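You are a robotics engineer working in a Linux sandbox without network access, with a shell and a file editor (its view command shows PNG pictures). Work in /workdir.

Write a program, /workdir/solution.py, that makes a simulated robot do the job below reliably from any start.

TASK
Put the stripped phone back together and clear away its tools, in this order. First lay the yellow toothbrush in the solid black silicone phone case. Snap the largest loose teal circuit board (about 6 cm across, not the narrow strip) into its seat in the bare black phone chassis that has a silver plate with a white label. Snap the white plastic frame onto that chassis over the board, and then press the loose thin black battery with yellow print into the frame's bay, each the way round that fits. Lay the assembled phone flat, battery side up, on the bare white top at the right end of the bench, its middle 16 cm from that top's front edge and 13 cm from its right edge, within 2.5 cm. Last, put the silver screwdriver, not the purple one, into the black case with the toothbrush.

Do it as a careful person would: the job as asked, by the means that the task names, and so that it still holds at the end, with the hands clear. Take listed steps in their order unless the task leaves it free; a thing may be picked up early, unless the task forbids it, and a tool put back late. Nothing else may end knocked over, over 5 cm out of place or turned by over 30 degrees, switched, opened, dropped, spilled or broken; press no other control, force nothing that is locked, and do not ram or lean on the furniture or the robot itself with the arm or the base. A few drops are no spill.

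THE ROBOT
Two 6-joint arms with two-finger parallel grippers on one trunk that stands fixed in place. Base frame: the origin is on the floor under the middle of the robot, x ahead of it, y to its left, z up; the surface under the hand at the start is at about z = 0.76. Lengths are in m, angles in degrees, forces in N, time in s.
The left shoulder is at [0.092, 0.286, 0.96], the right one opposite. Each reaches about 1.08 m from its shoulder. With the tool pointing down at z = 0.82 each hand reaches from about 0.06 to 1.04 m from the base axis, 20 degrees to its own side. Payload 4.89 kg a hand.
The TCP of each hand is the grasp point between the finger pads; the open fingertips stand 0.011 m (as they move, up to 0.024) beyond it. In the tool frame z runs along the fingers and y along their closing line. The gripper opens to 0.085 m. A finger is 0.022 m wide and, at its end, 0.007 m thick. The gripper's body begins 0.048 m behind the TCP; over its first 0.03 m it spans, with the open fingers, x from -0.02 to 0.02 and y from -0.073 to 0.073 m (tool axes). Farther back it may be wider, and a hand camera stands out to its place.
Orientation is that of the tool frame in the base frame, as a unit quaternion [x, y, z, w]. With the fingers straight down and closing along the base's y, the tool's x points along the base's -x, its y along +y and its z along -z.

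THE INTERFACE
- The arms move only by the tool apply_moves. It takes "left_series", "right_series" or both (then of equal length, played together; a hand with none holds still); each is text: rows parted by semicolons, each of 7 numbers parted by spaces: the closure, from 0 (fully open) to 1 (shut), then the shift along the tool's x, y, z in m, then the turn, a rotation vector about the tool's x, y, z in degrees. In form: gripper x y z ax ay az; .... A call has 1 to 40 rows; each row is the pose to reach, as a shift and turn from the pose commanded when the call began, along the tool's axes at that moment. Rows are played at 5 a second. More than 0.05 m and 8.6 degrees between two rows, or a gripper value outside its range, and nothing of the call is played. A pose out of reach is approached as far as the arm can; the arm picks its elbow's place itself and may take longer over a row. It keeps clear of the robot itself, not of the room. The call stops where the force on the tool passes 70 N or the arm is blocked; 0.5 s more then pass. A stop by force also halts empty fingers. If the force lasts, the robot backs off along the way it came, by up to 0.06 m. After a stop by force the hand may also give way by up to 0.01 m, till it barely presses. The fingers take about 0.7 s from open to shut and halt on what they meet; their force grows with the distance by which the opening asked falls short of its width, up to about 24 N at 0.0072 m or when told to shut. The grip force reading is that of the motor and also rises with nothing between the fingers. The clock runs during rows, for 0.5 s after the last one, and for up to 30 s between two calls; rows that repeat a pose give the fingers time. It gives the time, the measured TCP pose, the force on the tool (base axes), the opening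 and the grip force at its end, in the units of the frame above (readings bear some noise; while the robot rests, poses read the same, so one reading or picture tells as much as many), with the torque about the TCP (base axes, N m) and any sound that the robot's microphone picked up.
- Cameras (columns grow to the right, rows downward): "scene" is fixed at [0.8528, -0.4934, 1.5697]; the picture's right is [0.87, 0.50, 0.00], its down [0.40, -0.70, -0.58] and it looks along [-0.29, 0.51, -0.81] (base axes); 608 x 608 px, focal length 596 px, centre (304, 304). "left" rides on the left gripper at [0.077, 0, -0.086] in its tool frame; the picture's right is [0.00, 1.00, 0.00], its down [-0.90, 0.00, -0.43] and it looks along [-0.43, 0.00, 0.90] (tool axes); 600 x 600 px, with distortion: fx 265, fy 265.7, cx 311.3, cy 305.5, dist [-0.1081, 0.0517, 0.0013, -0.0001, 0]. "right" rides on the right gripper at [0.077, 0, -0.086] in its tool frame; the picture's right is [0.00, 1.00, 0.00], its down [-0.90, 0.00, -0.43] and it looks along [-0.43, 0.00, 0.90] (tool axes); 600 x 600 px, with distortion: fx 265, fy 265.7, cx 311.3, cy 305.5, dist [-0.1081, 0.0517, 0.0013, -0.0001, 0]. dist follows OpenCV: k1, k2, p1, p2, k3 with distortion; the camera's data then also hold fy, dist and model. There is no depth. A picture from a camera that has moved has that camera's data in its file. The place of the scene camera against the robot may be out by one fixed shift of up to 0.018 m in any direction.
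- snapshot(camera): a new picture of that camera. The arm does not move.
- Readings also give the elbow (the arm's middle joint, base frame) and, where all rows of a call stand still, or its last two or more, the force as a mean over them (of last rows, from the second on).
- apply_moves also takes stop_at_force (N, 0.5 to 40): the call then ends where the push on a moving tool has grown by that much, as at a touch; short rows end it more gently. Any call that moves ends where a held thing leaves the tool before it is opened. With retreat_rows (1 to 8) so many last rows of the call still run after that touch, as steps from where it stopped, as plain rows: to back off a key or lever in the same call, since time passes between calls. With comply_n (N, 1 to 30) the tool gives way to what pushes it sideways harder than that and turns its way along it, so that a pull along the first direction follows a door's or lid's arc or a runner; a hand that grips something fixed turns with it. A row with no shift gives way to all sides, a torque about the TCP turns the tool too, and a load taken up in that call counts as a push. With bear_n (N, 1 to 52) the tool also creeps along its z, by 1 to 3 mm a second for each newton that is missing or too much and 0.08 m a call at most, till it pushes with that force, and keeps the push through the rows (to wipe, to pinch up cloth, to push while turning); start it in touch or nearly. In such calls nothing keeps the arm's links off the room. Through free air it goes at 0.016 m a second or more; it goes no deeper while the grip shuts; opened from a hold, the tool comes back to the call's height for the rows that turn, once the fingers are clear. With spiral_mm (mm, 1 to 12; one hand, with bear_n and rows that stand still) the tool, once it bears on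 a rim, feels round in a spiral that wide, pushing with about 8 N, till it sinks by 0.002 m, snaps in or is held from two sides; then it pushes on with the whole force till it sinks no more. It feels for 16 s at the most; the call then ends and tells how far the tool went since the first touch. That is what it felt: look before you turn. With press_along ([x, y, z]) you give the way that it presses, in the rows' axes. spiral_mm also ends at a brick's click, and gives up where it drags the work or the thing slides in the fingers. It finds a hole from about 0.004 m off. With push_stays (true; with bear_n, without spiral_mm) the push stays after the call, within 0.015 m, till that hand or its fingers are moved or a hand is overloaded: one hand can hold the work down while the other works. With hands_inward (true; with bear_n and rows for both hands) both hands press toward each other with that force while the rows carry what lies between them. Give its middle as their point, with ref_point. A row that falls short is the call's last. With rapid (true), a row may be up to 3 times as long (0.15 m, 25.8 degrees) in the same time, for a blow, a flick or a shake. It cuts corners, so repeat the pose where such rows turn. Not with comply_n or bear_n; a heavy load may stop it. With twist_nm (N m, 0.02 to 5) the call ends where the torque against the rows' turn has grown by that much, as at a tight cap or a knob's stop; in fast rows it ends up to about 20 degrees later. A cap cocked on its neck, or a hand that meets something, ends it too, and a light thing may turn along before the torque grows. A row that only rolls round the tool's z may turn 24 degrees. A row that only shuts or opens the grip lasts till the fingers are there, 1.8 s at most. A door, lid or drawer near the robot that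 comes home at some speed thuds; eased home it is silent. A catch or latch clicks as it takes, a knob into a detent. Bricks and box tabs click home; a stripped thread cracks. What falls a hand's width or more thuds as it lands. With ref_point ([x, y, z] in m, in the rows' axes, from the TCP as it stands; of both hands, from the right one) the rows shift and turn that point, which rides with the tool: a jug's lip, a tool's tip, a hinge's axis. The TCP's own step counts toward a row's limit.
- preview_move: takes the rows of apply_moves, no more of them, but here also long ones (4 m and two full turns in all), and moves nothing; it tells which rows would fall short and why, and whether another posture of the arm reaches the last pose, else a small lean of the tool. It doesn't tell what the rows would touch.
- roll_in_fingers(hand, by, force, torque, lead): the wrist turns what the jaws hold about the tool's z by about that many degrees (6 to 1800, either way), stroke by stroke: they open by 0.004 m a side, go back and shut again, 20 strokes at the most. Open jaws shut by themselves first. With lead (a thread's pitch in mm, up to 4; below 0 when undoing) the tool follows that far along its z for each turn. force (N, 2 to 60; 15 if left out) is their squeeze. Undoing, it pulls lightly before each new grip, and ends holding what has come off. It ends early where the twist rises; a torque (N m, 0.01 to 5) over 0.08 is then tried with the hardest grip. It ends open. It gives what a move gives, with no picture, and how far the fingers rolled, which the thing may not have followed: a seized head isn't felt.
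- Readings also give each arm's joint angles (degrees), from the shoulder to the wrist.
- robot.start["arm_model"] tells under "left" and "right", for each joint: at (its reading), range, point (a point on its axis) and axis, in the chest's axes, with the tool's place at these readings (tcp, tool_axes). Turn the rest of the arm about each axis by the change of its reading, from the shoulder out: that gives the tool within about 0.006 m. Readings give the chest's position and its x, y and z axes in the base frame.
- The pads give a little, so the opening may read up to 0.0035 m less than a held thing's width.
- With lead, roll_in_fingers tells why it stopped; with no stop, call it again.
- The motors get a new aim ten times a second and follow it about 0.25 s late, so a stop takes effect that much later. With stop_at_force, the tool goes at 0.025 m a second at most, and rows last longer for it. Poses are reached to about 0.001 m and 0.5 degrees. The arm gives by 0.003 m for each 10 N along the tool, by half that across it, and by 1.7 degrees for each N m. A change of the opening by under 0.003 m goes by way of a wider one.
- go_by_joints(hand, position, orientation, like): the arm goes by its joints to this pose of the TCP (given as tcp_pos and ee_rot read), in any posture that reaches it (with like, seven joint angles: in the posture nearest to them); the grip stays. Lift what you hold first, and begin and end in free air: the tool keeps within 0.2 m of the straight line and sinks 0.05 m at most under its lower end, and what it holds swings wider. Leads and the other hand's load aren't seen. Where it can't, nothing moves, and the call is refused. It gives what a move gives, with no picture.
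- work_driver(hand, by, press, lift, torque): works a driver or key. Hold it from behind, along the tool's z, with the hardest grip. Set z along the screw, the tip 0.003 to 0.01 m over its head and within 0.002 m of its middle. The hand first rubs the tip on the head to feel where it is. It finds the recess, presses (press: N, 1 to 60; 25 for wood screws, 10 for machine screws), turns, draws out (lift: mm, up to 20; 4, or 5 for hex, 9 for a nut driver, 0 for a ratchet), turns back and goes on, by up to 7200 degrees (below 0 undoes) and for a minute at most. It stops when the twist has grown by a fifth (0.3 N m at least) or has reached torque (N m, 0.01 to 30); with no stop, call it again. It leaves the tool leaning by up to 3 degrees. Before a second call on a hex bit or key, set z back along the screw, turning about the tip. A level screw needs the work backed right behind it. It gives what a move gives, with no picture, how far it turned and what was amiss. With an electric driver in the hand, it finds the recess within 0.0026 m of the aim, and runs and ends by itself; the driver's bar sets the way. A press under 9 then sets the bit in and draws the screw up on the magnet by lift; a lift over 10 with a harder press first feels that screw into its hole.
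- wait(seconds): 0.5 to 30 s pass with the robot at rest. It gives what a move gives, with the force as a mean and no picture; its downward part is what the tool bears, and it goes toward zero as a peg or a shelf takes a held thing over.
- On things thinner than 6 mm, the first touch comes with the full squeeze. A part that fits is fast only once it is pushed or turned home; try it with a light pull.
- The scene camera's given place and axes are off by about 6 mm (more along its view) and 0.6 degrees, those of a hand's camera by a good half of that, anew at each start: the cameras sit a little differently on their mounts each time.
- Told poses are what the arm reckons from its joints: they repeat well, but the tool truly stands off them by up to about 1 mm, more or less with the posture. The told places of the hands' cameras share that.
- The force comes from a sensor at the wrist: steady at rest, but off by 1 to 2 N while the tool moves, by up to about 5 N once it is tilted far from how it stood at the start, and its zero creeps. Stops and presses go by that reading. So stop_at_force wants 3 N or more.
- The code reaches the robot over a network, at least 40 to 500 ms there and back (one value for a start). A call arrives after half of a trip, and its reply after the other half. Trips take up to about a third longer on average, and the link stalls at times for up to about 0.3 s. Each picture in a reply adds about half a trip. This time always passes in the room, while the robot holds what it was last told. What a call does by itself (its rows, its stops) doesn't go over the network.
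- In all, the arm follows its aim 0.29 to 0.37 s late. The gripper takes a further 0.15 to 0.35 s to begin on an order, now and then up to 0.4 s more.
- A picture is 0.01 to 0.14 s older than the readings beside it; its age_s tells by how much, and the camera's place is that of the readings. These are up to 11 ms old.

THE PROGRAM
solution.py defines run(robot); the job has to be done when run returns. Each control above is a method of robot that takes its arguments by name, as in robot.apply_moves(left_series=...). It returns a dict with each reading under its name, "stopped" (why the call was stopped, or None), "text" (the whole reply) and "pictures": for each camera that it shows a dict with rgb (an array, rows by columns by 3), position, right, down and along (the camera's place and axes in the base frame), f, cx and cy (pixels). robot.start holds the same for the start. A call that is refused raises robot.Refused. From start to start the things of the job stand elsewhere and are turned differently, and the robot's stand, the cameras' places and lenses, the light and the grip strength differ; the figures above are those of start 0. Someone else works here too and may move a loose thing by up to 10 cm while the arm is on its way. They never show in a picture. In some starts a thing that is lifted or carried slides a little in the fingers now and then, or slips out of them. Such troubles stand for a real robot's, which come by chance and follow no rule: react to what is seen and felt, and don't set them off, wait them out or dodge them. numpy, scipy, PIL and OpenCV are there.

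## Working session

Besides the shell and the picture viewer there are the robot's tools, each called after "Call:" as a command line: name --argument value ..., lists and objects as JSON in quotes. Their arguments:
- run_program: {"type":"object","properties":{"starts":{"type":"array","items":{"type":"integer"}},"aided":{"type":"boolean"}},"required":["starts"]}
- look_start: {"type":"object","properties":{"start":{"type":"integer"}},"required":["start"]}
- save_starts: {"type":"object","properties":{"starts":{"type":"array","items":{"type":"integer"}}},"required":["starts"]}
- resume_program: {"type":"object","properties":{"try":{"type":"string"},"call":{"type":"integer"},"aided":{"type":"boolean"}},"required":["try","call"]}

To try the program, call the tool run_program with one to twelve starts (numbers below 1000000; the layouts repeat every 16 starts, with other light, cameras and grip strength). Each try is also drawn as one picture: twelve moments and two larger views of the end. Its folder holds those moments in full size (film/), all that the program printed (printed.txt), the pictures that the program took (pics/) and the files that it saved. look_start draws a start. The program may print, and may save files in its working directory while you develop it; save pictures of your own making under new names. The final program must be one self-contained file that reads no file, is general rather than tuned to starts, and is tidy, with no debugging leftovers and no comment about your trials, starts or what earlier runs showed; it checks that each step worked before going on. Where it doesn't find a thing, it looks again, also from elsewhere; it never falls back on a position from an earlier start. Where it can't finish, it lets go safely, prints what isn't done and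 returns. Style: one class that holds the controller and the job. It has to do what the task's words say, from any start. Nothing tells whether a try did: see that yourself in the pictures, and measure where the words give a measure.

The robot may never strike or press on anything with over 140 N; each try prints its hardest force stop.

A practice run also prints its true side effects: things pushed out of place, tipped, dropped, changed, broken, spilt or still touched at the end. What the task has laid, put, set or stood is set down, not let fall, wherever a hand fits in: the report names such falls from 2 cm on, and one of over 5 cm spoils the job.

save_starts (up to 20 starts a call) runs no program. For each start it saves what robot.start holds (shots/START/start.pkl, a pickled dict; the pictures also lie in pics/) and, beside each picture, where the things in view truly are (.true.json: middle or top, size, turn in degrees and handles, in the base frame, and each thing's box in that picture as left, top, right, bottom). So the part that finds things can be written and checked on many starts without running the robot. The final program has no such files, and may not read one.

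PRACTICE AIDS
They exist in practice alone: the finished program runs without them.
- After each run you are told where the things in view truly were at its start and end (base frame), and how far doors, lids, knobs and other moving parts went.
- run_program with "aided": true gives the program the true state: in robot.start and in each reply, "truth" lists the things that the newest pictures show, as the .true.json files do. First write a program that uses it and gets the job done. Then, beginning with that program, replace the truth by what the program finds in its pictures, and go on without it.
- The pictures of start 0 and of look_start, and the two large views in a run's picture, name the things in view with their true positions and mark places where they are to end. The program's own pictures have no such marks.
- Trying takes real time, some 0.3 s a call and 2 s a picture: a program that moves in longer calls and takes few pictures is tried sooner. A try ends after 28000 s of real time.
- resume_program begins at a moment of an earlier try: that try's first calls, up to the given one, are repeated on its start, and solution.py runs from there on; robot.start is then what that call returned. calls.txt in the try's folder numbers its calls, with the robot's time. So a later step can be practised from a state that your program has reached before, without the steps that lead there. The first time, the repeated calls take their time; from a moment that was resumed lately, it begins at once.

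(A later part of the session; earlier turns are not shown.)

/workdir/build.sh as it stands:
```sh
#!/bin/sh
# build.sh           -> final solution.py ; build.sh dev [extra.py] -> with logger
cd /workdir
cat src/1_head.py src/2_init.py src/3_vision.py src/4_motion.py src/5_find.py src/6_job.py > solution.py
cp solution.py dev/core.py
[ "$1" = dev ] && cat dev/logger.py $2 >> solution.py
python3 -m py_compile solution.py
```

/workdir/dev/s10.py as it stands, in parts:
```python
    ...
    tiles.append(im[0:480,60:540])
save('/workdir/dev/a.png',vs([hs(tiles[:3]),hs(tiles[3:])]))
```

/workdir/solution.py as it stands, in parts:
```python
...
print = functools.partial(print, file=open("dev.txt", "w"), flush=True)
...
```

View /workdir/runs/021_start110/film.png

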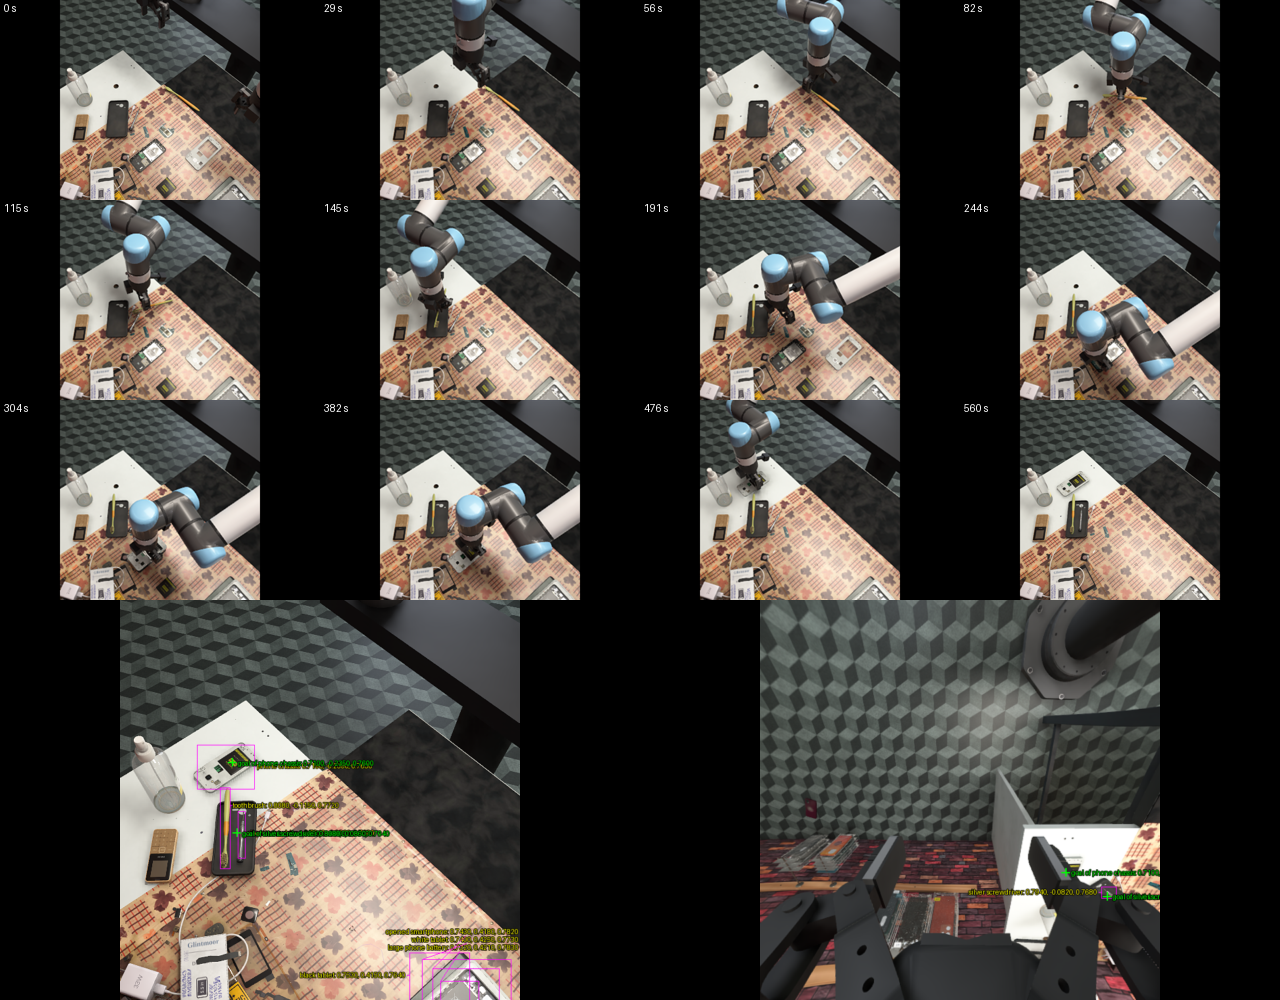

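```bash
cd /workdir && ./build.sh && cp solution.py dev/final_022.py && rm -rf dev/src_022 && cp -r src dev/src_022 && awk 'length>120' solution.py | wc -l && wc -l solution.py && grep -nE "open\(|pickle|truth|start [0-9]|trial|TODO" solution.py; python3 -m pyflakes solution.py 2>&1 | head; python3 - <<'EOF'
import ast,re
s=open('/workdir/solution.py').read(); t=ast.parse(s)
names=[n.name for n in ast.walk(t) if isinstance(n,ast.FunctionDef)]
print('unused methods',[n for n in names if len(re.findall(r'\b'+n+r'\b',s))<2])
consts=[x.id for n in t.body if isinstance(n,ast.Assign) for tg in n.targets for x in ast.walk(tg) if isinstance(x,ast.Name)]
print('unused consts',[n for n in consts if len(re.findall(r'\b'+n+r'\b',s))<2])
EOF
cat > dev/ends.py <<'EOF'
"""ends.py runs/NNN_start* : the last two pictures of each run (tools in the case, phone at its place)"""
import sys, glob, os, numpy as np, cv2
tiles=[]
for r in sys.argv[1:]:
    P=sorted(p for p in glob.glob(r+'/pics/*.png') if 'scene' not in p); row=[]
    for p in (P[-2],P[-1]):
        im=cv2.imread(p)[20:440,165:455]; im=(255*(im/255.)**0.8).astype(np.uint8)
        row.append(cv2.putText(im,os.path.basename(r)[4:]+' '+os.path.basename(p)[:-4],(4,14),0,0.5,(0,0,255),1))
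    tiles.append(np.hstack(row))
while len(tiles)%3: tiles.append(tiles[0]*0)
cv2.imwrite('/workdir/dev/a.png',np.vstack([np.hstack(tiles[i:i+3]) for i in range(0,len(tiles),3)]))
EOF
```

```text
0
1182 solution.py
python3.13: No module named pyflakes
unused methods ['__init__']
unused consts []
```

Call:
run_program --starts '[1001,1002,1003,1004,1005,1006,1007,1008,1009,1010,1011,1012]'

```text
start 1001: the program ran to its end; ended at 426 s after 229 calls; force stops 0; side effects: none; picture: runs/022_start1001/film.png
truly, at the start (base frame, m): toothbrush middle [0.584, -0.005, 0.768], turned 9.0 degrees; black silicone case top [0.857, -0.086, 0.764], turned 140.0 degrees; phone chassis middle [0.624, 0.134, 0.763], turned -91.0 degrees; white side top top [0.76, -0.235, 0.76], turned -90.0 degrees; silver screwdriver middle [0.797, -0.044, 0.765], turned -63.0 degrees; spray button middle [0.909, -0.247, 0.963], slid to -0.0 (shut 0.0, open 0.005); white spray head middle [0.909, -0.247, 0.857], turned -90.0 degrees; white phone frame middle [0.7, 0.24, 0.764], turned -90.0 degrees; clear spray bottle middle [0.909, -0.247, 0.85], turned -90.0 degrees; large phone battery middle [0.782, 0.421, 0.783], turned -94.0 degrees; opened smartphone middle [0.793, 0.418, 0.782], turned -94.0 degrees; white tablet middle [0.79, 0.425, 0.773], turned -95.0 degrees; black tablet middle [0.803, 0.415, 0.764], turned -93.0 degrees; main circuit board middle [0.741, 0.081, 0.761], turned -91.0 degrees; small charging plug middle [0.777, -0.084, 0.763], turned 123.0 degrees; phone battery middle [0.89, 0.24, 0.762], turned -90.0 degrees
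truly, at the end (base frame, m): toothbrush middle [0.854, -0.112, 0.775], turned 51.0 degrees; black silicone case top [0.858, -0.086, 0.764], turned 140.0 degrees; phone chassis middle [0.768, -0.238, 0.763], turned -90.0 degrees; white side top top [0.76, -0.235, 0.76], turned -90.0 degrees; silver screwdriver middle [0.844, -0.082, 0.769], turned -47.0 degrees; large phone battery middle [0.782, 0.421, 0.783], turned -94.0 degrees; white tablet middle [0.79, 0.425, 0.773], turned -95.0 degrees; opened smartphone middle [0.793, 0.418, 0.782], turned -94.0 degrees; black tablet middle [0.803, 0.415, 0.764], turned -93.0 degrees
truly, parts that move: spray button slides from 0 (shut) to 5 (open) mm: -0 at the start, -0 to -0 on the way, -0 at the end; phone star key slides from 0 (shut) to 1 (open) mm: -0 at the start, -0 to -0 on the way, -0 at the end; phone zero key slides from 0 (shut) to 1 (open) mm: -0 at the start, -0 to -0 on the way, -0 at the end; phone seven key slides from 0 (shut) to 1 (open) mm: -0 at the start, -0 to -0 on the way, -0 at the end; phone hash key slides from 0 (shut) to 1 (open) mm: -0 at the start, -0 to -0 on the way, -0 at the end; phone eight key slides from 0 (shut) to 1 (open) mm: -0 at the start, -0 to -0 on the way, -0 at the end; phone four key slides from 0 (shut) to 1 (open) mm: -0 at the start, -0 to -0 on the way, -0 at the end; silver screwdriver swivel cap turns from 0 (shut) to 360 (open) degrees: -0 at the start, -0 to 3.5 on the way, 0 at the end
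Done: find the bench
Done: lay the toothbrush in the case
The board was lost.
Done: snap the board into the chassis
Done: snap the frame onto the chassis
Done: press the battery into its bay
Done: lay the phone on the white top
Done: put the screwdriver in the case
Done: see that all has stayed in place

start 1002: the program ran to its end; ended at 464 s after 217 calls; force stops 0; side effects: none; picture: runs/022_start1002/film.png
truly, at the start (base frame, m): toothbrush middle [0.578, 0.121, 0.768], turned -109.0 degrees; black silicone case top [0.857, -0.136, 0.764], turned 140.0 degrees; phone chassis middle [0.778, 0.104, 0.763], turned -91.0 degrees; white side top top [0.76, -0.285, 0.76], turned -90.0 degrees; silver screwdriver middle [0.797, -0.094, 0.765], turned -63.0 degrees; white phone frame middle [0.7, 0.19, 0.764], turned -90.0 degrees; large phone battery middle [0.782, 0.371, 0.783], turned -94.0 degrees; opened smartphone middle [0.793, 0.368, 0.782], turned -94.0 degrees; white tablet middle [0.79, 0.375, 0.773], turned -95.0 degrees; black tablet middle [0.803, 0.365, 0.764], turned -93.0 degrees; small charging plug middle [0.777, -0.134, 0.763], turned 123.0 degrees; main circuit board middle [0.741, 0.031, 0.761], turned -91.0 degrees; spray button middle [0.909, -0.297, 0.963], slid to -0.0 (shut 0.0, open 0.005); white spray head middle [0.909, -0.297, 0.857], turned -90.0 degrees; phone battery middle [0.89, 0.19, 0.762], turned -90.0 degrees; steel screw tray middle [0.675, 0.62, 0.766], turned -86.0 degrees
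truly, at the end (base frame, m): toothbrush middle [0.882, -0.127, 0.776], turned -129.0 degrees; black silicone case top [0.858, -0.136, 0.764], turned 141.0 degrees; phone chassis middle [0.768, -0.288, 0.763], turned -90.0 degrees; white side top top [0.76, -0.285, 0.76], turned -90.0 degrees; silver screwdriver middle [0.842, -0.131, 0.769], turned -47.0 degrees; large phone battery middle [0.782, 0.371, 0.783], turned -94.0 degrees; white tablet middle [0.79, 0.375, 0.773], turned -95.0 degrees; opened smartphone middle [0.793, 0.368, 0.782], turned -94.0 degrees; black tablet middle [0.803, 0.365, 0.764], turned -93.0 degrees
truly, parts that move: spray button slides from 0 (shut) to 5 (open) mm: -0 at the start, -0 to -0 on the way, -0 at the end; purple screwdriver swivel cap turns from 0 (shut) to 360 (open) degrees: 0.1 at the start, 0.1 to 0.1 on the way, 0.1 at the end; silver screwdriver swivel cap turns from 0 (shut) to 360 (open) degrees: -0 at the start, -4.2 to -0 on the way, -2.1 at the end; home key flex turns from 0 (shut) to 80 (open) degrees: 0 at the start, 0 to 0 on the way, 0 at the end; phone star key slides from 0 (shut) to 1 (open) mm: -0 at the start, -0 to -0 on the way, -0 at the end; home key flex turns from 0 (shut) to 80 (open) degrees: 0 at the start, 0 to 0 on the way, 0 at the end; side power key slides from 0 (shut) to 0 (open) mm: -0 at the start, -0 to -0 on the way, -0 at the end; phone call key slides from 0 (shut) to 1 (open) mm: -0 at the start, -0 to -0 on the way, -0 at the end
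Done: find the bench
Done: lay the toothbrush in the case
Done: snap the board into the chassis
Done: snap the frame onto the chassis
Done: press the battery into its bay
Done: lay the phone on the white top
Done: put the screwdriver in the case
Done: see that all has stayed in place

start 1003: the program ran to its end; ended at 453 s after 215 calls; force stops 0; side effects: none; picture: runs/022_start1003/film.png
truly, at the start (base frame, m): toothbrush middle [0.486, -0.015, 0.768], turned -168.0 degrees; black silicone case top [0.757, -0.086, 0.764], turned 140.0 degrees; phone chassis middle [0.763, 0.11, 0.763], turned -91.0 degrees; white side top top [0.66, -0.235, 0.76], turned -90.0 degrees; silver screwdriver middle [0.697, -0.044, 0.765], turned -63.0 degrees; phone battery middle [0.79, 0.24, 0.762], turned -90.0 degrees; white phone frame middle [0.6, 0.24, 0.764], turned -90.0 degrees; opened smartphone middle [0.693, 0.418, 0.782], turned -94.0 degrees; large phone battery middle [0.682, 0.421, 0.783], turned -94.0 degrees; white tablet middle [0.69, 0.425, 0.773], turned -95.0 degrees; black tablet middle [0.703, 0.415, 0.764], turned -93.0 degrees; sensor flex strip middle [0.875, 0.224, 0.762], turned -66.0 degrees; spray button middle [0.809, -0.247, 0.963], slid to -0.0 (shut 0.0, open 0.005); sensor flex strip middle [0.883, 0.208, 0.762], turned to 0.0 degrees (shut 0.0, open 80.0); main circuit board middle [0.641, 0.081, 0.761], turned -91.0 degrees; white spray head middle [0.809, -0.247, 0.857], turned -90.0 degrees
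truly, at the end (base frame, m): toothbrush middle [0.782, -0.077, 0.776], turned -128.0 degrees; black silicone case top [0.758, -0.086, 0.764], turned 141.0 degrees; phone chassis middle [0.665, -0.238, 0.763], turned -90.0 degrees; white side top top [0.66, -0.235, 0.76], turned -90.0 degrees; silver screwdriver middle [0.743, -0.081, 0.769], turned -47.0 degrees; phone battery middle [0.643, -0.236, 0.766], turned -90.0 degrees; white phone frame middle [0.665, -0.238, 0.765], turned -90.0 degrees
truly, parts that move: spray button slides from 0 (shut) to 5 (open) mm: -0 at the start, -0 to -0 on the way, -0 at the end; sensor flex strip turns from 0 (shut) to 80 (open) degrees: 0 at the start, 0 to 0 on the way, 0 at the end; silver screwdriver swivel cap turns from 0 (shut) to 360 (open) degrees: -0 at the start, -2.9 to -0 on the way, -0 at the end; phone star key slides from 0 (shut) to 1 (open) mm: -0 at the start, -0 to -0 on the way, -0 at the end; phone seven key slides from 0 (shut) to 1 (open) mm: -0 at the start, -0 to -0 on the way, -0 at the end; phone four key slides from 0 (shut) to 1 (open) mm: -0 at the start, -0 to -0 on the way, -0 at the end; phone one key slides from 0 (shut) to 1 (open) mm: -0 at the start, -0 to -0 on the way, -0 at the end; side power key slides from 0 (shut) to 0 (open) mm: -0 at the start, -0 to -0 on the way, -0 at the end
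Done: find the bench
Done: lay the toothbrush in the case
Done: snap the board into the chassis
Done: snap the frame onto the chassis
Done: press the battery into its bay
Done: lay the phone on the white top
Done: put the screwdriver in the case
Done: see that all has stayed in place

start 1004: the program ran to its end; ended at 467 s after 208 calls; force stops 0; side effects: none; picture: runs/022_start1004/film.png
truly, at the start (base frame, m): toothbrush middle [0.671, -0.046, 0.768], turned -102.0 degrees; black silicone case top [0.857, -0.086, 0.764], turned 140.0 degrees; phone chassis middle [0.767, 0.151, 0.763], turned -91.0 degrees; white side top top [0.76, -0.235, 0.76], turned -90.0 degrees; silver screwdriver middle [0.797, -0.044, 0.765], turned -63.0 degrees; white phone frame middle [0.7, 0.24, 0.764], turned -90.0 degrees; main circuit board middle [0.741, 0.081, 0.761], turned -91.0 degrees; large phone battery middle [0.782, 0.421, 0.783], turned -94.0 degrees; opened smartphone middle [0.793, 0.418, 0.782], turned -94.0 degrees; white tablet middle [0.79, 0.425, 0.773], turned -95.0 degrees; spray button middle [0.909, -0.247, 0.963], slid to -0.0 (shut 0.0, open 0.005); black tablet middle [0.803, 0.415, 0.764], turned -93.0 degrees; white spray head middle [0.909, -0.247, 0.857], turned -90.0 degrees; small charging plug middle [0.777, -0.084, 0.763], turned 123.0 degrees; phone battery middle [0.89, 0.24, 0.762], turned -90.0 degrees; charging port board middle [0.809, 0.033, 0.761], turned -112.0 degrees
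truly, at the end (base frame, m): toothbrush middle [0.893, -0.085, 0.773], turned -128.0 degrees; black silicone case top [0.855, -0.083, 0.764], turned 141.0 degrees; phone chassis middle [0.768, -0.239, 0.763], turned -90.0 degrees; white side top top [0.76, -0.235, 0.76], turned -90.0 degrees; silver screwdriver middle [0.843, -0.078, 0.769], turned -44.0 degrees; large phone battery middle [0.782, 0.421, 0.783], turned -94.0 degrees; white tablet middle [0.79, 0.425, 0.773], turned -95.0 degrees; opened smartphone middle [0.793, 0.418, 0.782], turned -94.0 degrees; black tablet middle [0.803, 0.415, 0.764], turned -93.0 degrees
truly, parts that move: spray button slides from 0 (shut) to 5 (open) mm: -0 at the start, -0 to -0 on the way, -0 at the end; silver screwdriver swivel cap turns from 0 (shut) to 360 (open) degrees: -0 at the start, -6.5 to 4.4 on the way, -6.5 at the end; home key flex turns from 0 (shut) to 80 (open) degrees: 0 at the start, 0 to 0 on the way, 0 at the end; phone star key slides from 0 (shut) to 1 (open) mm: -0 at the start, -0 to -0 on the way, -0 at the end; home key flex turns from 0 (shut) to 80 (open) degrees: 0 at the start, 0 to 0 on the way, 0 at the end; phone seven key slides from 0 (shut) to 1 (open) mm: -0 at the start, -0 to -0 on the way, -0 at the end; side power key slides from 0 (shut) to 0 (open) mm: -0 at the start, -0 to -0 on the way, -0 at the end; phone call key slides from 0 (shut) to 1 (open) mm: -0 at the start, -0 to -0 on the way, -0 at the end
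Done: find the bench
Done: lay the toothbrush in the case
Done: snap the board into the chassis
Done: snap the frame onto the chassis
Done: press the battery into its bay
Done: lay the phone on the white top
Done: put the screwdriver in the case
Done: see that all has stayed in place

start 1005: the program ran to its end; ended at 459 s after 220 calls; force stops 0; side effects: none; picture: runs/022_start1005/film.png
truly, at the start (base frame, m): toothbrush middle [0.579, 0.107, 0.768], turned 89.0 degrees; black silicone case top [0.757, -0.036, 0.764], turned 141.0 degrees; phone chassis middle [0.756, 0.205, 0.763], turned -91.0 degrees; white side top top [0.66, -0.185, 0.76], turned -90.0 degrees; silver screwdriver middle [0.697, 0.006, 0.765], turned -63.0 degrees; spray button middle [0.809, -0.197, 0.963], slid to -0.0 (shut 0.0, open 0.005); white spray head middle [0.809, -0.197, 0.857], turned -90.0 degrees; white phone frame middle [0.6, 0.29, 0.764], turned -90.0 degrees; main circuit board middle [0.641, 0.132, 0.761], turned -91.0 degrees; clear spray bottle middle [0.809, -0.197, 0.85], turned -90.0 degrees; small charging plug middle [0.677, -0.034, 0.763], turned 123.0 degrees; large phone battery middle [0.682, 0.471, 0.783], turned -93.0 degrees; opened smartphone middle [0.693, 0.469, 0.782], turned -93.0 degrees; white tablet middle [0.689, 0.476, 0.773], turned -95.0 degrees; phone battery middle [0.79, 0.29, 0.762], turned -90.0 degrees; black tablet middle [0.702, 0.466, 0.764], turned -93.0 degrees
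truly, at the end (base frame, m): toothbrush middle [0.754, -0.063, 0.775], turned 50.0 degrees; black silicone case top [0.76, -0.037, 0.763], turned 139.0 degrees; phone chassis middle [0.667, -0.188, 0.763], turned -90.0 degrees; white side top top [0.66, -0.185, 0.76], turned -90.0 degrees; silver screwdriver middle [0.746, -0.032, 0.768], turned -50.0 degrees; large phone battery middle [0.682, 0.471, 0.783], turned -93.0 degrees; opened smartphone middle [0.693, 0.469, 0.782], turned -93.0 degrees; white tablet middle [0.689, 0.476, 0.773], turned -95.0 degrees; black tablet middle [0.702, 0.466, 0.764], turned -93.0 degrees; steel screw tray middle [0.575, 0.72, 0.766], turned -86.0 degrees
truly, parts that move: spray button slides from 0 (shut) to 5 (open) mm: -0 at the start, -0 to -0 on the way, -0 at the end; silver screwdriver swivel cap turns from 0 (shut) to 360 (open) degrees: -0 at the start, -1.9 to 0.1 on the way, -0.1 at the end; phone star key slides from 0 (shut) to 1 (open) mm: -0 at the start, -0 to -0 on the way, -0 at the end; phone seven key slides from 0 (shut) to 1 (open) mm: -0 at the start, -0 to -0 on the way, -0 at the end; phone four key slides from 0 (shut) to 1 (open) mm: -0 at the start, -0 to -0 on the way, -0 at the end; phone one key slides from 0 (shut) to 1 (open) mm: -0 at the start, -0 to -0 on the way, -0 at the end; side power key slides from 0 (shut) to 0 (open) mm: -0 at the start, -0 to -0 on the way, -0 at the end; home key flex turns from 0 (shut) to 80 (open) degrees: 0 at the start, 0 to 0 on the way, 0 at the end
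Done: find the bench
Done: lay the toothbrush in the case
The board was lost.
Done: snap the board into the chassis
Done: snap the frame onto the chassis
Done: press the battery into its bay
Done: lay the phone on the white top
Done: put the screwdriver in the case
Done: see that all has stayed in place

start 1006: the program ran to its end; ended at 614 s after 279 calls; force stops 0; side effects: none; picture: runs/022_start1006/film.png
truly, at the start (base frame, m): toothbrush middle [0.548, 0.02, 0.768], turned -81.0 degrees; black silicone case top [0.807, -0.086, 0.764], turned 140.0 degrees; phone chassis middle [0.813, 0.11, 0.763], turned -91.0 degrees; white side top top [0.71, -0.235, 0.76], turned -90.0 degrees; silver screwdriver middle [0.747, -0.044, 0.765], turned -63.0 degrees; white phone frame middle [0.65, 0.24, 0.764], turned -90.0 degrees; small charging plug middle [0.727, -0.084, 0.763], turned 123.0 degrees; large phone battery middle [0.732, 0.421, 0.783], turned -94.0 degrees; opened smartphone middle [0.743, 0.418, 0.782], turned -94.0 degrees; spray button middle [0.859, -0.247, 0.963], slid to -0.0 (shut 0.0, open 0.005); white tablet middle [0.74, 0.425, 0.773], turned -95.0 degrees; white spray head middle [0.859, -0.247, 0.857], turned -90.0 degrees; black tablet middle [0.753, 0.415, 0.764], turned -93.0 degrees; black silicone case middle [0.807, -0.086, 0.768], turned 140.0 degrees; phone battery middle [0.84, 0.24, 0.762], turned -90.0 degrees; clear spray bottle middle [0.859, -0.247, 0.85], turned -90.0 degrees
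truly, at the end (base frame, m): toothbrush middle [0.804, -0.111, 0.775], turned 50.0 degrees; black silicone case top [0.808, -0.086, 0.764], turned 140.0 degrees; phone chassis middle [0.719, -0.238, 0.763], turned -90.0 degrees; white side top top [0.71, -0.235, 0.76], turned -90.0 degrees; silver screwdriver middle [0.793, -0.083, 0.769], turned -47.0 degrees; large phone battery middle [0.732, 0.421, 0.783], turned -94.0 degrees; steel screw tray middle [0.625, 0.67, 0.766], turned -86.0 degrees; white tablet middle [0.74, 0.425, 0.773], turned -95.0 degrees; opened smartphone middle [0.743, 0.418, 0.782], turned -94.0 degrees; black tablet middle [0.753, 0.415, 0.764], turned -93.0 degrees; purple screwdriver middle [0.495, 0.776, 0.765], turned -86.0 degrees; purple screwdriver swivel cap middle [0.547, 0.783, 0.767], turned to 0.1 degrees (shut 0.0, open 360.0)
truly, parts that move: spray button slides from 0 (shut) to 5 (open) mm: -0 at the start, -0 to -0 on the way, -0 at the end; silver screwdriver swivel cap turns from 0 (shut) to 360 (open) degrees: -0 at the start, -0.4 to -0 on the way, 0 at the end; phone star key slides from 0 (shut) to 1 (open) mm: -0 at the start, -0 to -0 on the way, -0 at the end; phone seven key slides from 0 (shut) to 1 (open) mm: -0 at the start, -0 to -0 on the way, -0 at the end; phone four key slides from 0 (shut) to 1 (open) mm: -0 at the start, -0 to -0 on the way, -0 at the end; phone one key slides from 0 (shut) to 1 (open) mm: -0 at the start, -0 to -0 on the way, -0 at the end; side power key slides from 0 (shut) to 0 (open) mm: -0 at the start, -0 to -0 on the way, -0 at the end; phone call key slides from 0 (shut) to 1 (open) mm: -0 at the start, -0 to -0 on the way, -0 at the end
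Done: find the bench
Done: lay the toothbrush in the case
The board was lost.
Done: snap the board into the chassis
Done: snap the frame onto the chassis
The battery was lost.
The battery was put back.
Done: press the battery into its bay
Done: lay the phone on the white top
Done: put the screwdriver in the case
Done: see that all has stayed in place

start 1007: the program ran to its end; ended at 415 s after 216 calls; force stops 0; side effects: none; picture: runs/022_start1007/film.png
truly, at the start (base frame, m): toothbrush middle [0.54, 0.108, 0.768], turned 14.0 degrees; black silicone case top [0.807, -0.136, 0.764], turned 140.0 degrees; phone chassis middle [0.813, 0.06, 0.763], turned -91.0 degrees; white side top top [0.71, -0.285, 0.76], turned -90.0 degrees; silver screwdriver middle [0.747, -0.094, 0.765], turned -63.0 degrees; spray button middle [0.859, -0.297, 0.963], slid to -0.0 (shut 0.0, open 0.005); white spray head middle [0.859, -0.297, 0.857], turned -90.0 degrees; white phone frame middle [0.65, 0.19, 0.764], turned -90.0 degrees; small charging plug middle [0.727, -0.134, 0.763], turned 123.0 degrees; clear spray bottle middle [0.859, -0.297, 0.85], turned -90.0 degrees; black silicone case middle [0.806, -0.136, 0.768], turned 140.0 degrees; main circuit board middle [0.691, 0.031, 0.761], turned -91.0 degrees; silver screwdriver swivel cap middle [0.797, -0.063, 0.766], turned to -0.0 degrees (shut 0.0, open 360.0); large phone battery middle [0.732, 0.371, 0.783], turned -94.0 degrees; opened smartphone middle [0.743, 0.368, 0.782], turned -94.0 degrees; charging port board middle [0.759, -0.017, 0.761], turned -112.0 degrees
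truly, at the end (base frame, m): toothbrush middle [0.803, -0.162, 0.775], turned 50.0 degrees; black silicone case top [0.808, -0.136, 0.764], turned 140.0 degrees; phone chassis middle [0.717, -0.289, 0.763], turned -90.0 degrees; white side top top [0.71, -0.285, 0.76], turned -90.0 degrees; silver screwdriver middle [0.792, -0.133, 0.768], turned -47.0 degrees; steel screw tray middle [0.625, 0.62, 0.766], turned -86.0 degrees; large phone battery middle [0.732, 0.371, 0.783], turned -94.0 degrees; purple screwdriver middle [0.495, 0.726, 0.765], turned -86.0 degrees; white tablet middle [0.74, 0.375, 0.773], turned -95.0 degrees; opened smartphone middle [0.743, 0.368, 0.782], turned -94.0 degrees; purple screwdriver swivel cap middle [0.547, 0.733, 0.767], turned to 0.1 degrees (shut 0.0, open 360.0); black tablet middle [0.753, 0.365, 0.764], turned -93.0 degrees; phone battery middle [0.696, -0.287, 0.766], turned -91.0 degrees; white phone frame middle [0.717, -0.289, 0.765], turned -90.0 degrees
truly, parts that move: spray button slides from 0 (shut) to 5 (open) mm: -0 at the start, -0 to -0 on the way, -0 at the end; silver screwdriver swivel cap turns from 0 (shut) to 360 (open) degrees: -0 at the start, -1.9 to -0 on the way, 0 at the end; purple screwdriver swivel cap turns from 0 (shut) to 360 (open) degrees: 0.1 at the start, 0.1 to 0.1 on the way, 0.1 at the end; phone star key slides from 0 (shut) to 1 (open) mm: -0 at the start, -0 to -0 on the way, -0 at the end; phone seven key slides from 0 (shut) to 1 (open) mm: -0 at the start, -0 to -0 on the way, -0 at the end; phone four key slides from 0 (shut) to 1 (open) mm: -0 at the start, -0 to -0 on the way, -0 at the end; phone one key slides from 0 (shut) to 1 (open) mm: -0 at the start, -0 to -0 on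 the way, -0 at the end; side power key slides from 0 (shut) to 0 (open) mm: -0 at the start, -0 to -0 on the way, -0 at the end
Done: find the bench
Done: lay the toothbrush in the case
Done: snap the board into the chassis
Done: snap the frame onto the chassis
Done: press the battery into its bay
Done: lay the phone on the white top
Done: put the screwdriver in the case
Done: see that all has stayed in place

start 1008: the program ran to its end; ended at 533 s after 238 calls; force stops 0; side effects: none; picture: runs/022_start1008/film.png
truly, at the start (base frame, m): toothbrush middle [0.577, 0.11, 0.768], turned 57.0 degrees; black silicone case top [0.757, -0.036, 0.764], turned 140.0 degrees; phone chassis middle [0.763, 0.16, 0.763], turned -91.0 degrees; white side top top [0.66, -0.185, 0.76], turned -90.0 degrees; silver screwdriver middle [0.697, 0.006, 0.765], turned -63.0 degrees; spray button middle [0.809, -0.197, 0.963], slid to -0.0 (shut 0.0, open 0.005); white spray head middle [0.809, -0.197, 0.857], turned -90.0 degrees; white phone frame middle [0.6, 0.29, 0.764], turned -90.0 degrees; clear spray bottle middle [0.809, -0.197, 0.85], turned -90.0 degrees; small charging plug middle [0.677, -0.034, 0.763], turned 123.0 degrees; large phone battery middle [0.682, 0.471, 0.783], turned -94.0 degrees; opened smartphone middle [0.693, 0.468, 0.782], turned -94.0 degrees; white tablet middle [0.69, 0.475, 0.773], turned -95.0 degrees; black tablet middle [0.703, 0.465, 0.764], turned -93.0 degrees; black silicone case middle [0.757, -0.036, 0.768], turned 140.0 degrees; main circuit board middle [0.641, 0.131, 0.761], turned -91.0 degrees
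truly, at the end (base frame, m): toothbrush middle [0.756, -0.061, 0.775], turned 48.0 degrees; black silicone case top [0.761, -0.036, 0.764], turned 138.0 degrees; phone chassis middle [0.669, -0.189, 0.763], turned -90.0 degrees; white side top top [0.66, -0.185, 0.76], turned -90.0 degrees; silver screwdriver middle [0.747, -0.034, 0.769], turned -41.0 degrees; opened smartphone middle [0.693, 0.468, 0.782], turned -94.0 degrees; white tablet middle [0.69, 0.475, 0.773], turned -95.0 degrees; black tablet middle [0.703, 0.465, 0.764], turned -93.0 degrees
truly, parts that move: spray button slides from 0 (shut) to 5 (open) mm: -0 at the start, -0 to -0 on the way, -0 at the end; silver screwdriver swivel cap turns from 0 (shut) to 360 (open) degrees: -0 at the start, -42.3 to -0 on the way, -42.3 at the end; home key flex turns from 0 (shut) to 80 (open) degrees: 0 at the start, 0 to 0 on the way, 0 at the end; phone star key slides from 0 (shut) to 1 (open) mm: -0 at the start, -0 to -0 on the way, -0 at the end; phone seven key slides from 0 (shut) to 1 (open) mm: -0 at the start, -0 to -0 on the way, -0 at the end; home key flex turns from 0 (shut) to 80 (open) degrees: 0 at the start, 0 to 0 on the way, 0 at the end; side power key slides from 0 (shut) to 0 (open) mm: -0 at the start, -0 to -0 on the way, -0 at the end; phone zero key slides from 0 (shut) to 1 (open) mm: -0 at the start, -0 to -0 on the way, -0 at the end
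Done: find the bench
Done: lay the toothbrush in the case
The board was lost.
Done: snap the board into the chassis
Done: snap the frame onto the chassis
The battery was lost.
Done: press the battery into its bay
Done: lay the phone on the white top
Done: put the screwdriver in the case
Done: see that all has stayed in place

start 1009: the program ran to its end; ended at 485 s after 202 calls; force stops 0; side effects: none; picture: runs/022_start1009/film.png
truly, at the start (base frame, m): toothbrush middle [0.466, 0.069, 0.768], turned 30.0 degrees; black silicone case top [0.757, -0.086, 0.764], turned 140.0 degrees; phone chassis middle [0.75, 0.165, 0.763], turned -91.0 degrees; white side top top [0.66, -0.235, 0.76], turned -90.0 degrees; silver screwdriver middle [0.697, -0.044, 0.765], turned -63.0 degrees; white phone frame middle [0.6, 0.24, 0.764], turned -90.0 degrees; large phone battery middle [0.682, 0.421, 0.783], turned -94.0 degrees; opened smartphone middle [0.693, 0.418, 0.782], turned -94.0 degrees; phone battery middle [0.79, 0.24, 0.762], turned -90.0 degrees; white tablet middle [0.69, 0.425, 0.773], turned -95.0 degrees; black tablet middle [0.703, 0.415, 0.764], turned -93.0 degrees; main circuit board middle [0.641, 0.081, 0.761], turned -91.0 degrees; spray button middle [0.809, -0.247, 0.963], slid to -0.0 (shut 0.0, open 0.005); white spray head middle [0.809, -0.247, 0.857], turned -90.0 degrees; small charging plug middle [0.677, -0.084, 0.763], turned 123.0 degrees; charging port board middle [0.709, 0.033, 0.761], turned -112.0 degrees
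truly, at the end (base frame, m): toothbrush middle [0.753, -0.112, 0.776], turned 49.0 degrees; black silicone case top [0.757, -0.086, 0.764], turned 140.0 degrees; phone chassis middle [0.75, 0.165, 0.763], turned -91.0 degrees; white side top top [0.66, -0.235, 0.76], turned -90.0 degrees; silver screwdriver middle [0.697, -0.044, 0.765], turned -63.0 degrees; large phone battery middle [0.682, 0.421, 0.783], turned -94.0 degrees; white tablet middle [0.69, 0.425, 0.773], turned -95.0 degrees; opened smartphone middle [0.693, 0.418, 0.782], turned -94.0 degrees; black tablet middle [0.703, 0.415, 0.764], turned -93.0 degrees; steel screw tray middle [0.575, 0.67, 0.766], turned -86.0 degrees; white phone frame middle [0.6, 0.24, 0.764], turned -90.0 degrees; side power key middle [0.63, 0.205, 0.763], slid to -0.0 (shut 0.0, open 0.0); purple screwdriver middle [0.445, 0.776, 0.765], turned -86.0 degrees; purple screwdriver swivel cap middle [0.497, 0.783, 0.767], turned to 0.1 degrees (shut 0.0, open 360.0)
truly, parts that move: spray button slides from 0 (shut) to 5 (open) mm: -0 at the start, -0 to -0 on the way, -0 at the end; silver screwdriver swivel cap turns from 0 (shut) to 360 (open) degrees: -0 at the start, -0 to -0 on the way, -0 at the end; phone star key slides from 0 (shut) to 1 (open) mm: -0 at the start, -0 to -0 on the way, -0 at the end; phone seven key slides from 0 (shut) to 1 (open) mm: -0 at the start, -0 to -0 on the way, -0 at the end; phone four key slides from 0 (shut) to 1 (open) mm: -0 at the start, -0 to -0 on the way, -0 at the end; phone one key slides from 0 (shut) to 1 (open) mm: -0 at the start, -0 to -0 on the way, -0 at the end; side power key slides from 0 (shut) to 0 (open) mm: -0 at the start, -0 to -0 on the way, -0 at the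 end; home key flex turns from 0 (shut) to 80 (open) degrees: 0 at the start, 0 to 0 on the way, 0 at the end
Done: find the bench
Done: lay the toothbrush in the case
The board was lost.
The board was lost.
The board was lost.
The board was lost.
The board was lost.
The board was lost.
The board was lost.
The board was lost.
The board was lost.
The board was lost.
The board was lost.
The board was lost.
Stopped, because the board did not snap in. Not done: snap the board into the chassis; snap the frame onto the chassis; press the battery into its bay; lay the phone on the white top; put the screwdriver in the case; see that all has stayed in place

start 1010: the program ran to its end; ended at 432 s after 228 calls; force stops 0; side effects: none; picture: runs/022_start1010/film.png
truly, at the start (base frame, m): toothbrush middle [0.521, 0.047, 0.768], turned -135.0 degrees; black silicone case top [0.807, -0.086, 0.764], turned 140.0 degrees; phone chassis middle [0.797, 0.149, 0.763], turned -91.0 degrees; white side top top [0.71, -0.235, 0.76], turned -90.0 degrees; silver screwdriver middle [0.747, -0.044, 0.765], turned -63.0 degrees; large phone battery middle [0.732, 0.421, 0.783], turned -94.0 degrees; opened smartphone middle [0.743, 0.418, 0.782], turned -94.0 degrees; white tablet middle [0.74, 0.425, 0.773], turned -95.0 degrees; black tablet middle [0.753, 0.415, 0.764], turned -93.0 degrees; clear spray bottle middle [0.859, -0.247, 0.85], turned -90.0 degrees; white phone frame middle [0.65, 0.24, 0.764], turned -90.0 degrees; small charging plug middle [0.727, -0.084, 0.763], turned 123.0 degrees; black silicone case middle [0.807, -0.086, 0.768], turned 140.0 degrees; phone battery middle [0.84, 0.24, 0.762], turned -90.0 degrees; phone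 star key middle [0.896, -0.176, 0.772], slid to -0.0 (shut 0.0, open 0.001); phone zero key middle [0.907, -0.186, 0.772], slid to -0.0 (shut 0.0, open 0.001)
truly, at the end (base frame, m): toothbrush middle [0.836, -0.08, 0.776], turned -133.0 degrees; black silicone case top [0.809, -0.086, 0.764], turned 139.0 degrees; phone chassis middle [0.717, -0.239, 0.763], turned -90.0 degrees; white side top top [0.71, -0.235, 0.76], turned -90.0 degrees; silver screwdriver middle [0.796, -0.084, 0.769], turned -43.0 degrees; large phone battery middle [0.732, 0.421, 0.783], turned -94.0 degrees; white tablet middle [0.74, 0.425, 0.773], turned -95.0 degrees; opened smartphone middle [0.743, 0.418, 0.782], turned -94.0 degrees; black tablet middle [0.753, 0.415, 0.764], turned -93.0 degrees
truly, parts that move: phone star key slides from 0 (shut) to 1 (open) mm: -0 at the start, -0 to -0 on the way, -0 at the end; phone zero key slides from 0 (shut) to 1 (open) mm: -0 at the start, -0 to -0 on the way, -0 at the end; phone seven key slides from 0 (shut) to 1 (open) mm: -0 at the start, -0 to -0 on the way, -0 at the end; phone eight key slides from 0 (shut) to 1 (open) mm: -0 at the start, -0 to -0 on the way, -0 at the end; silver screwdriver swivel cap turns from 0 (shut) to 360 (open) degrees: -0 at the start, -20.9 to 2.2 on the way, -20.9 at the end; home key flex turns from 0 (shut) to 80 (open) degrees: 0 at the start, 0 to 0 on the way, 0 at the end; phone four key slides from 0 (shut) to 1 (open) mm: -0 at the start, -0 to -0 on the way, -0 at the end; home key flex turns from 0 (shut) to 80 (open) degrees: 0 at the start, 0 to 0 on the way, 0 at the end
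Done: find the bench
Done: lay the toothbrush in the case
Done: snap the board into the chassis
Done: snap the frame onto the chassis
Done: press the battery into its bay
Done: lay the phone on the white top
Done: put the screwdriver in the case
Done: see that all has stayed in place

start 1011: the program ran to its end; ended at 444 s after 227 calls; force stops 0; side effects: none; picture: runs/022_start1011/film.png
truly, at the start (base frame, m): toothbrush middle [0.636, 0.092, 0.768], turned -144.0 degrees; black silicone case top [0.857, -0.086, 0.764], turned 140.0 degrees; phone chassis middle [0.848, 0.137, 0.763], turned -91.0 degrees; white side top top [0.76, -0.235, 0.76], turned -90.0 degrees; silver screwdriver middle [0.797, -0.044, 0.765], turned -63.0 degrees; spray button middle [0.909, -0.247, 0.963], slid to -0.0 (shut 0.0, open 0.005); white spray head middle [0.909, -0.247, 0.857], turned -90.0 degrees; white phone frame middle [0.7, 0.24, 0.764], turned -90.0 degrees; large phone battery middle [0.782, 0.421, 0.783], turned -94.0 degrees; clear spray bottle middle [0.909, -0.247, 0.85], turned -90.0 degrees; opened smartphone middle [0.793, 0.418, 0.782], turned -94.0 degrees; white tablet middle [0.79, 0.425, 0.773], turned -95.0 degrees; black tablet middle [0.803, 0.415, 0.764], turned -93.0 degrees; small charging plug middle [0.777, -0.084, 0.763], turned 123.0 degrees; main circuit board middle [0.741, 0.081, 0.761], turned -91.0 degrees; phone battery middle [0.89, 0.24, 0.762], turned -90.0 degrees
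truly, at the end (base frame, m): toothbrush middle [0.883, -0.078, 0.776], turned -130.0 degrees; black silicone case top [0.858, -0.085, 0.764], turned 140.0 degrees; phone chassis middle [0.768, -0.239, 0.763], turned -90.0 degrees; white side top top [0.76, -0.235, 0.76], turned -90.0 degrees; silver screwdriver middle [0.844, -0.081, 0.769], turned -47.0 degrees; large phone battery middle [0.782, 0.421, 0.783], turned -94.0 degrees; white tablet middle [0.79, 0.425, 0.773], turned -95.0 degrees; opened smartphone middle [0.793, 0.418, 0.782], turned -94.0 degrees; black tablet middle [0.803, 0.415, 0.764], turned -93.0 degrees
truly, parts that move: spray button slides from 0 (shut) to 5 (open) mm: -0 at the start, -0 to -0 on the way, -0 at the end; phone star key slides from 0 (shut) to 1 (open) mm: -0 at the start, -0 to -0 on the way, -0 at the end; phone seven key slides from 0 (shut) to 1 (open) mm: -0 at the start, -0 to -0 on the way, -0 at the end; phone zero key slides from 0 (shut) to 1 (open) mm: -0 at the start, -0 to -0 on the way, -0 at the end; phone four key slides from 0 (shut) to 1 (open) mm: -0 at the start, -0 to -0 on the way, -0 at the end; phone eight key slides from 0 (shut) to 1 (open) mm: -0 at the start, -0 to -0 on the way, -0 at the end; phone hash key slides from 0 (shut) to 1 (open) mm: -0 at the start, -0 to -0 on the way, -0 at the end; silver screwdriver swivel cap turns from 0 (shut) to 360 (open) degrees: -0 at the start, -0.7 to 3 on the way, -0.7 at the end
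Done: find the bench
Done: lay the toothbrush in the case
Done: snap the board into the chassis
Done: snap the frame onto the chassis
Done: press the battery into its bay
Done: lay the phone on the white top
Done: put the screwdriver in the case
Done: see that all has stayed in place

start 1012: the program ran to its end; ended at 417 s after 227 calls; force stops 0; side effects: none; picture: runs/022_start1012/film.png
truly, at the start (base frame, m): toothbrush middle [0.556, -0.055, 0.768], turned -17.0 degrees; black silicone case top [0.807, -0.086, 0.764], turned 140.0 degrees; phone chassis middle [0.813, 0.11, 0.763], turned -91.0 degrees; white side top top [0.71, -0.235, 0.76], turned -90.0 degrees; silver screwdriver middle [0.747, -0.044, 0.765], turned -63.0 degrees; white phone frame middle [0.65, 0.24, 0.764], turned -90.0 degrees; main circuit board middle [0.691, 0.081, 0.761], turned -91.0 degrees; spray button middle [0.859, -0.247, 0.963], slid to -0.0 (shut 0.0, open 0.005); large phone battery middle [0.732, 0.421, 0.783], turned -94.0 degrees; opened smartphone middle [0.743, 0.418, 0.782], turned -94.0 degrees; phone battery middle [0.84, 0.24, 0.762], turned -90.0 degrees; white spray head middle [0.859, -0.247, 0.857], turned -90.0 degrees; white tablet middle [0.74, 0.425, 0.773], turned -95.0 degrees; charging port board middle [0.759, 0.033, 0.761], turned -112.0 degrees; black tablet middle [0.753, 0.415, 0.764], turned -93.0 degrees; small charging plug middle [0.727, -0.084, 0.763], turned 123.0 degrees
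truly, at the end (base frame, m): toothbrush middle [0.803, -0.112, 0.775], turned 49.0 degrees; black silicone case top [0.808, -0.086, 0.764], turned 140.0 degrees; phone chassis middle [0.716, -0.238, 0.763], turned -90.0 degrees; white side top top [0.71, -0.235, 0.76], turned -90.0 degrees; silver screwdriver middle [0.795, -0.081, 0.769], turned -47.0 degrees; large phone battery middle [0.732, 0.421, 0.783], turned -94.0 degrees; steel screw tray middle [0.625, 0.67, 0.766], turned -86.0 degrees; white tablet middle [0.74, 0.425, 0.773], turned -95.0 degrees; opened smartphone middle [0.743, 0.418, 0.782], turned -94.0 degrees; black tablet middle [0.753, 0.415, 0.764], turned -93.0 degrees; purple screwdriver middle [0.495, 0.776, 0.765], turned -86.0 degrees; purple screwdriver swivel cap middle [0.547, 0.783, 0.767], turned to 0.1 degrees (shut 0.0, open 360.0)
truly, parts that move: spray button slides from 0 (shut) to 5 (open) mm: -0 at the start, -0 to -0 on the way, -0 at the end; silver screwdriver swivel cap turns from 0 (shut) to 360 (open) degrees: -0 at the start, -0.5 to 4.6 on the way, -0.5 at the end; phone star key slides from 0 (shut) to 1 (open) mm: -0 at the start, -0 to -0 on the way, -0 at the end; phone seven key slides from 0 (shut) to 1 (open) mm: -0 at the start, -0 to -0 on the way, -0 at the end; phone four key slides from 0 (shut) to 1 (open) mm: -0 at the start, -0 to -0 on the way, -0 at the end; phone one key slides from 0 (shut) to 1 (open) mm: -0 at the start, -0 to -0 on the way, -0 at the end; side power key slides from 0 (shut) to 0 (open) mm: -0 at the start, -0 to -0 on the way, -0 at the end; phone call key slides from 0 (shut) to 1 (open) mm: -0 at the start, -0 to -0 on the way, -0 at the end
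Done: find the bench
Done: lay the toothbrush in the case
Done: snap the board into the chassis
Done: snap the frame onto the chassis
Done: press the battery into its bay
Done: lay the phone on the white top
Done: put the screwdriver in the case
Done: see that all has stayed in place
```

```bash
cd /workdir && ls runs/022_start1009/pics | grep png | tr '\n' ' '; sed -n 85,112p runs/022_start1009/calls.txt | cut -c1-250
```

```text
000_left.png 000_right.png 000_scene.png 004_right.png 008_right.png 011_right.png 013_right.png 016_right.png 020_right.png 024_right.png 027_right.png 030_right.png 033_right.png 042_right.png 045_right.png 047_right.png 050_right.png 052_right.png 055_right.png 057_right.png 060_right.png 062_right.png 065_right.png 067_right.png 076_right.png 078_right.png 085_left.png 088_left.png 090_left.png 092_left.png 095_left.png 098_left.png 100_left.png 102_left.png 105_left.png 107_left.png 119_left.png 131_left.png 143_left.png 154_left.png 166_left.png 177_left.png 188_left.png 200_left.png 211_left.png 221_left.png 233_left.png 85 195.2 s apply_moves
86 197.8 s apply_moves
87 201.1 s apply_moves
88 202.8 s apply_moves
89 205.2 s apply_moves
90 207.0 s apply_moves
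91 208.7 s apply_moves
92 210.8 s apply_moves
93 211.3 s snapshot
94 213.8 s apply_moves
95 215.8 s apply_moves
96 218.4 s apply_moves
97 221.9 s apply_moves
98 223.8 s apply_moves
99 226.2 s apply_moves
100 228.1 s apply_moves
101 229.9 s apply_moves
102 232.1 s apply_moves
103 232.6 s snapshot
104 238.5 s apply_moves
105 240.7 s apply_moves
106 243.2 s apply_moves
107 246.7 s apply_moves
108 248.7 s apply_moves
109 251.1 s apply_moves
110 252.9 s apply_moves
111 257.9 s apply_moves
112 260.1 s apply_moves
```

```bash
cd /workdir && ./build.sh dev
```

```text
(no output)
```

Call:
run_program --starts '[1009]' --aided true

```text
start 1009: the program ran to its end; ended at 483 s after 202 calls; force stops 0; side effects: none; picture: runs/023_start1009/film.png
truly, at the start (base frame, m): toothbrush middle [0.466, 0.069, 0.768], turned 30.0 degrees; black silicone case top [0.757, -0.086, 0.764], turned 140.0 degrees; phone chassis middle [0.75, 0.165, 0.763], turned -91.0 degrees; white side top top [0.66, -0.235, 0.76], turned -90.0 degrees; silver screwdriver middle [0.697, -0.044, 0.765], turned -63.0 degrees; white phone frame middle [0.6, 0.24, 0.764], turned -90.0 degrees; large phone battery middle [0.682, 0.421, 0.783], turned -94.0 degrees; opened smartphone middle [0.693, 0.418, 0.782], turned -94.0 degrees; phone battery middle [0.79, 0.24, 0.762], turned -90.0 degrees; white tablet middle [0.69, 0.425, 0.773], turned -95.0 degrees; black tablet middle [0.703, 0.415, 0.764], turned -93.0 degrees; main circuit board middle [0.641, 0.081, 0.761], turned -91.0 degrees; spray button middle [0.809, -0.247, 0.963], slid to -0.0 (shut 0.0, open 0.005); white spray head middle [0.809, -0.247, 0.857], turned -90.0 degrees; small charging plug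 middle [0.677, -0.084, 0.763], turned 123.0 degrees; charging port board middle [0.709, 0.033, 0.761], turned -112.0 degrees
truly, at the end (base frame, m): toothbrush middle [0.752, -0.111, 0.775], turned 52.0 degrees; black silicone case top [0.756, -0.086, 0.764], turned 141.0 degrees; phone chassis middle [0.75, 0.165, 0.763], turned -91.0 degrees; white side top top [0.66, -0.235, 0.76], turned -90.0 degrees; silver screwdriver middle [0.697, -0.044, 0.765], turned -63.0 degrees; large phone battery middle [0.682, 0.421, 0.783], turned -94.0 degrees; white tablet middle [0.69, 0.425, 0.773], turned -95.0 degrees; opened smartphone middle [0.693, 0.418, 0.782], turned -94.0 degrees; steel screw tray middle [0.575, 0.67, 0.766], turned -86.0 degrees; black tablet middle [0.703, 0.415, 0.764], turned -93.0 degrees; white phone frame middle [0.6, 0.24, 0.764], turned -90.0 degrees; side power key middle [0.63, 0.205, 0.763], slid to -0.0 (shut 0.0, open 0.0); purple screwdriver middle [0.445, 0.776, 0.765], turned -86.0 degrees; purple screwdriver swivel cap middle [0.497, 0.783, 0.767], turned to 0.1 degrees (shut 0.0, open 360.0)
truly, parts that move: spray button slides from 0 (shut) to 5 (open) mm: -0 at the start, -0 to -0 on the way, -0 at the end; silver screwdriver swivel cap turns from 0 (shut) to 360 (open) degrees: -0 at the start, -0 to -0 on the way, -0 at the end; phone star key slides from 0 (shut) to 1 (open) mm: -0 at the start, -0 to -0 on the way, -0 at the end; phone seven key slides from 0 (shut) to 1 (open) mm: -0 at the start, -0 to -0 on the way, -0 at the end; phone four key slides from 0 (shut) to 1 (open) mm: -0 at the start, -0 to -0 on the way, -0 at the end; phone one key slides from 0 (shut) to 1 (open) mm: -0 at the start, -0 to -0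 on the way, -0 at the end; side power key slides from 0 (shut) to 0 (open) mm: -0 at the start, -0 to -0 on the way, -0 at the end; home key flex turns from 0 (shut) to 80 (open) degrees: 0 at the start, 0 to 0 on the way, 0 at the end
The board was lost.
The board was lost.
The board was lost.
The board was lost.
The board was lost.
The board was lost.
The board was lost.
The board was lost.
The board was lost.
The board was lost.
The board was lost.
The board was lost.
Stopped, because the board did not snap in. Not done: snap the board into the chassis; snap the frame onto the chassis; press the battery into its bay; lay the phone on the white top; put the screwdriver in the case; see that all has stayed in place
```

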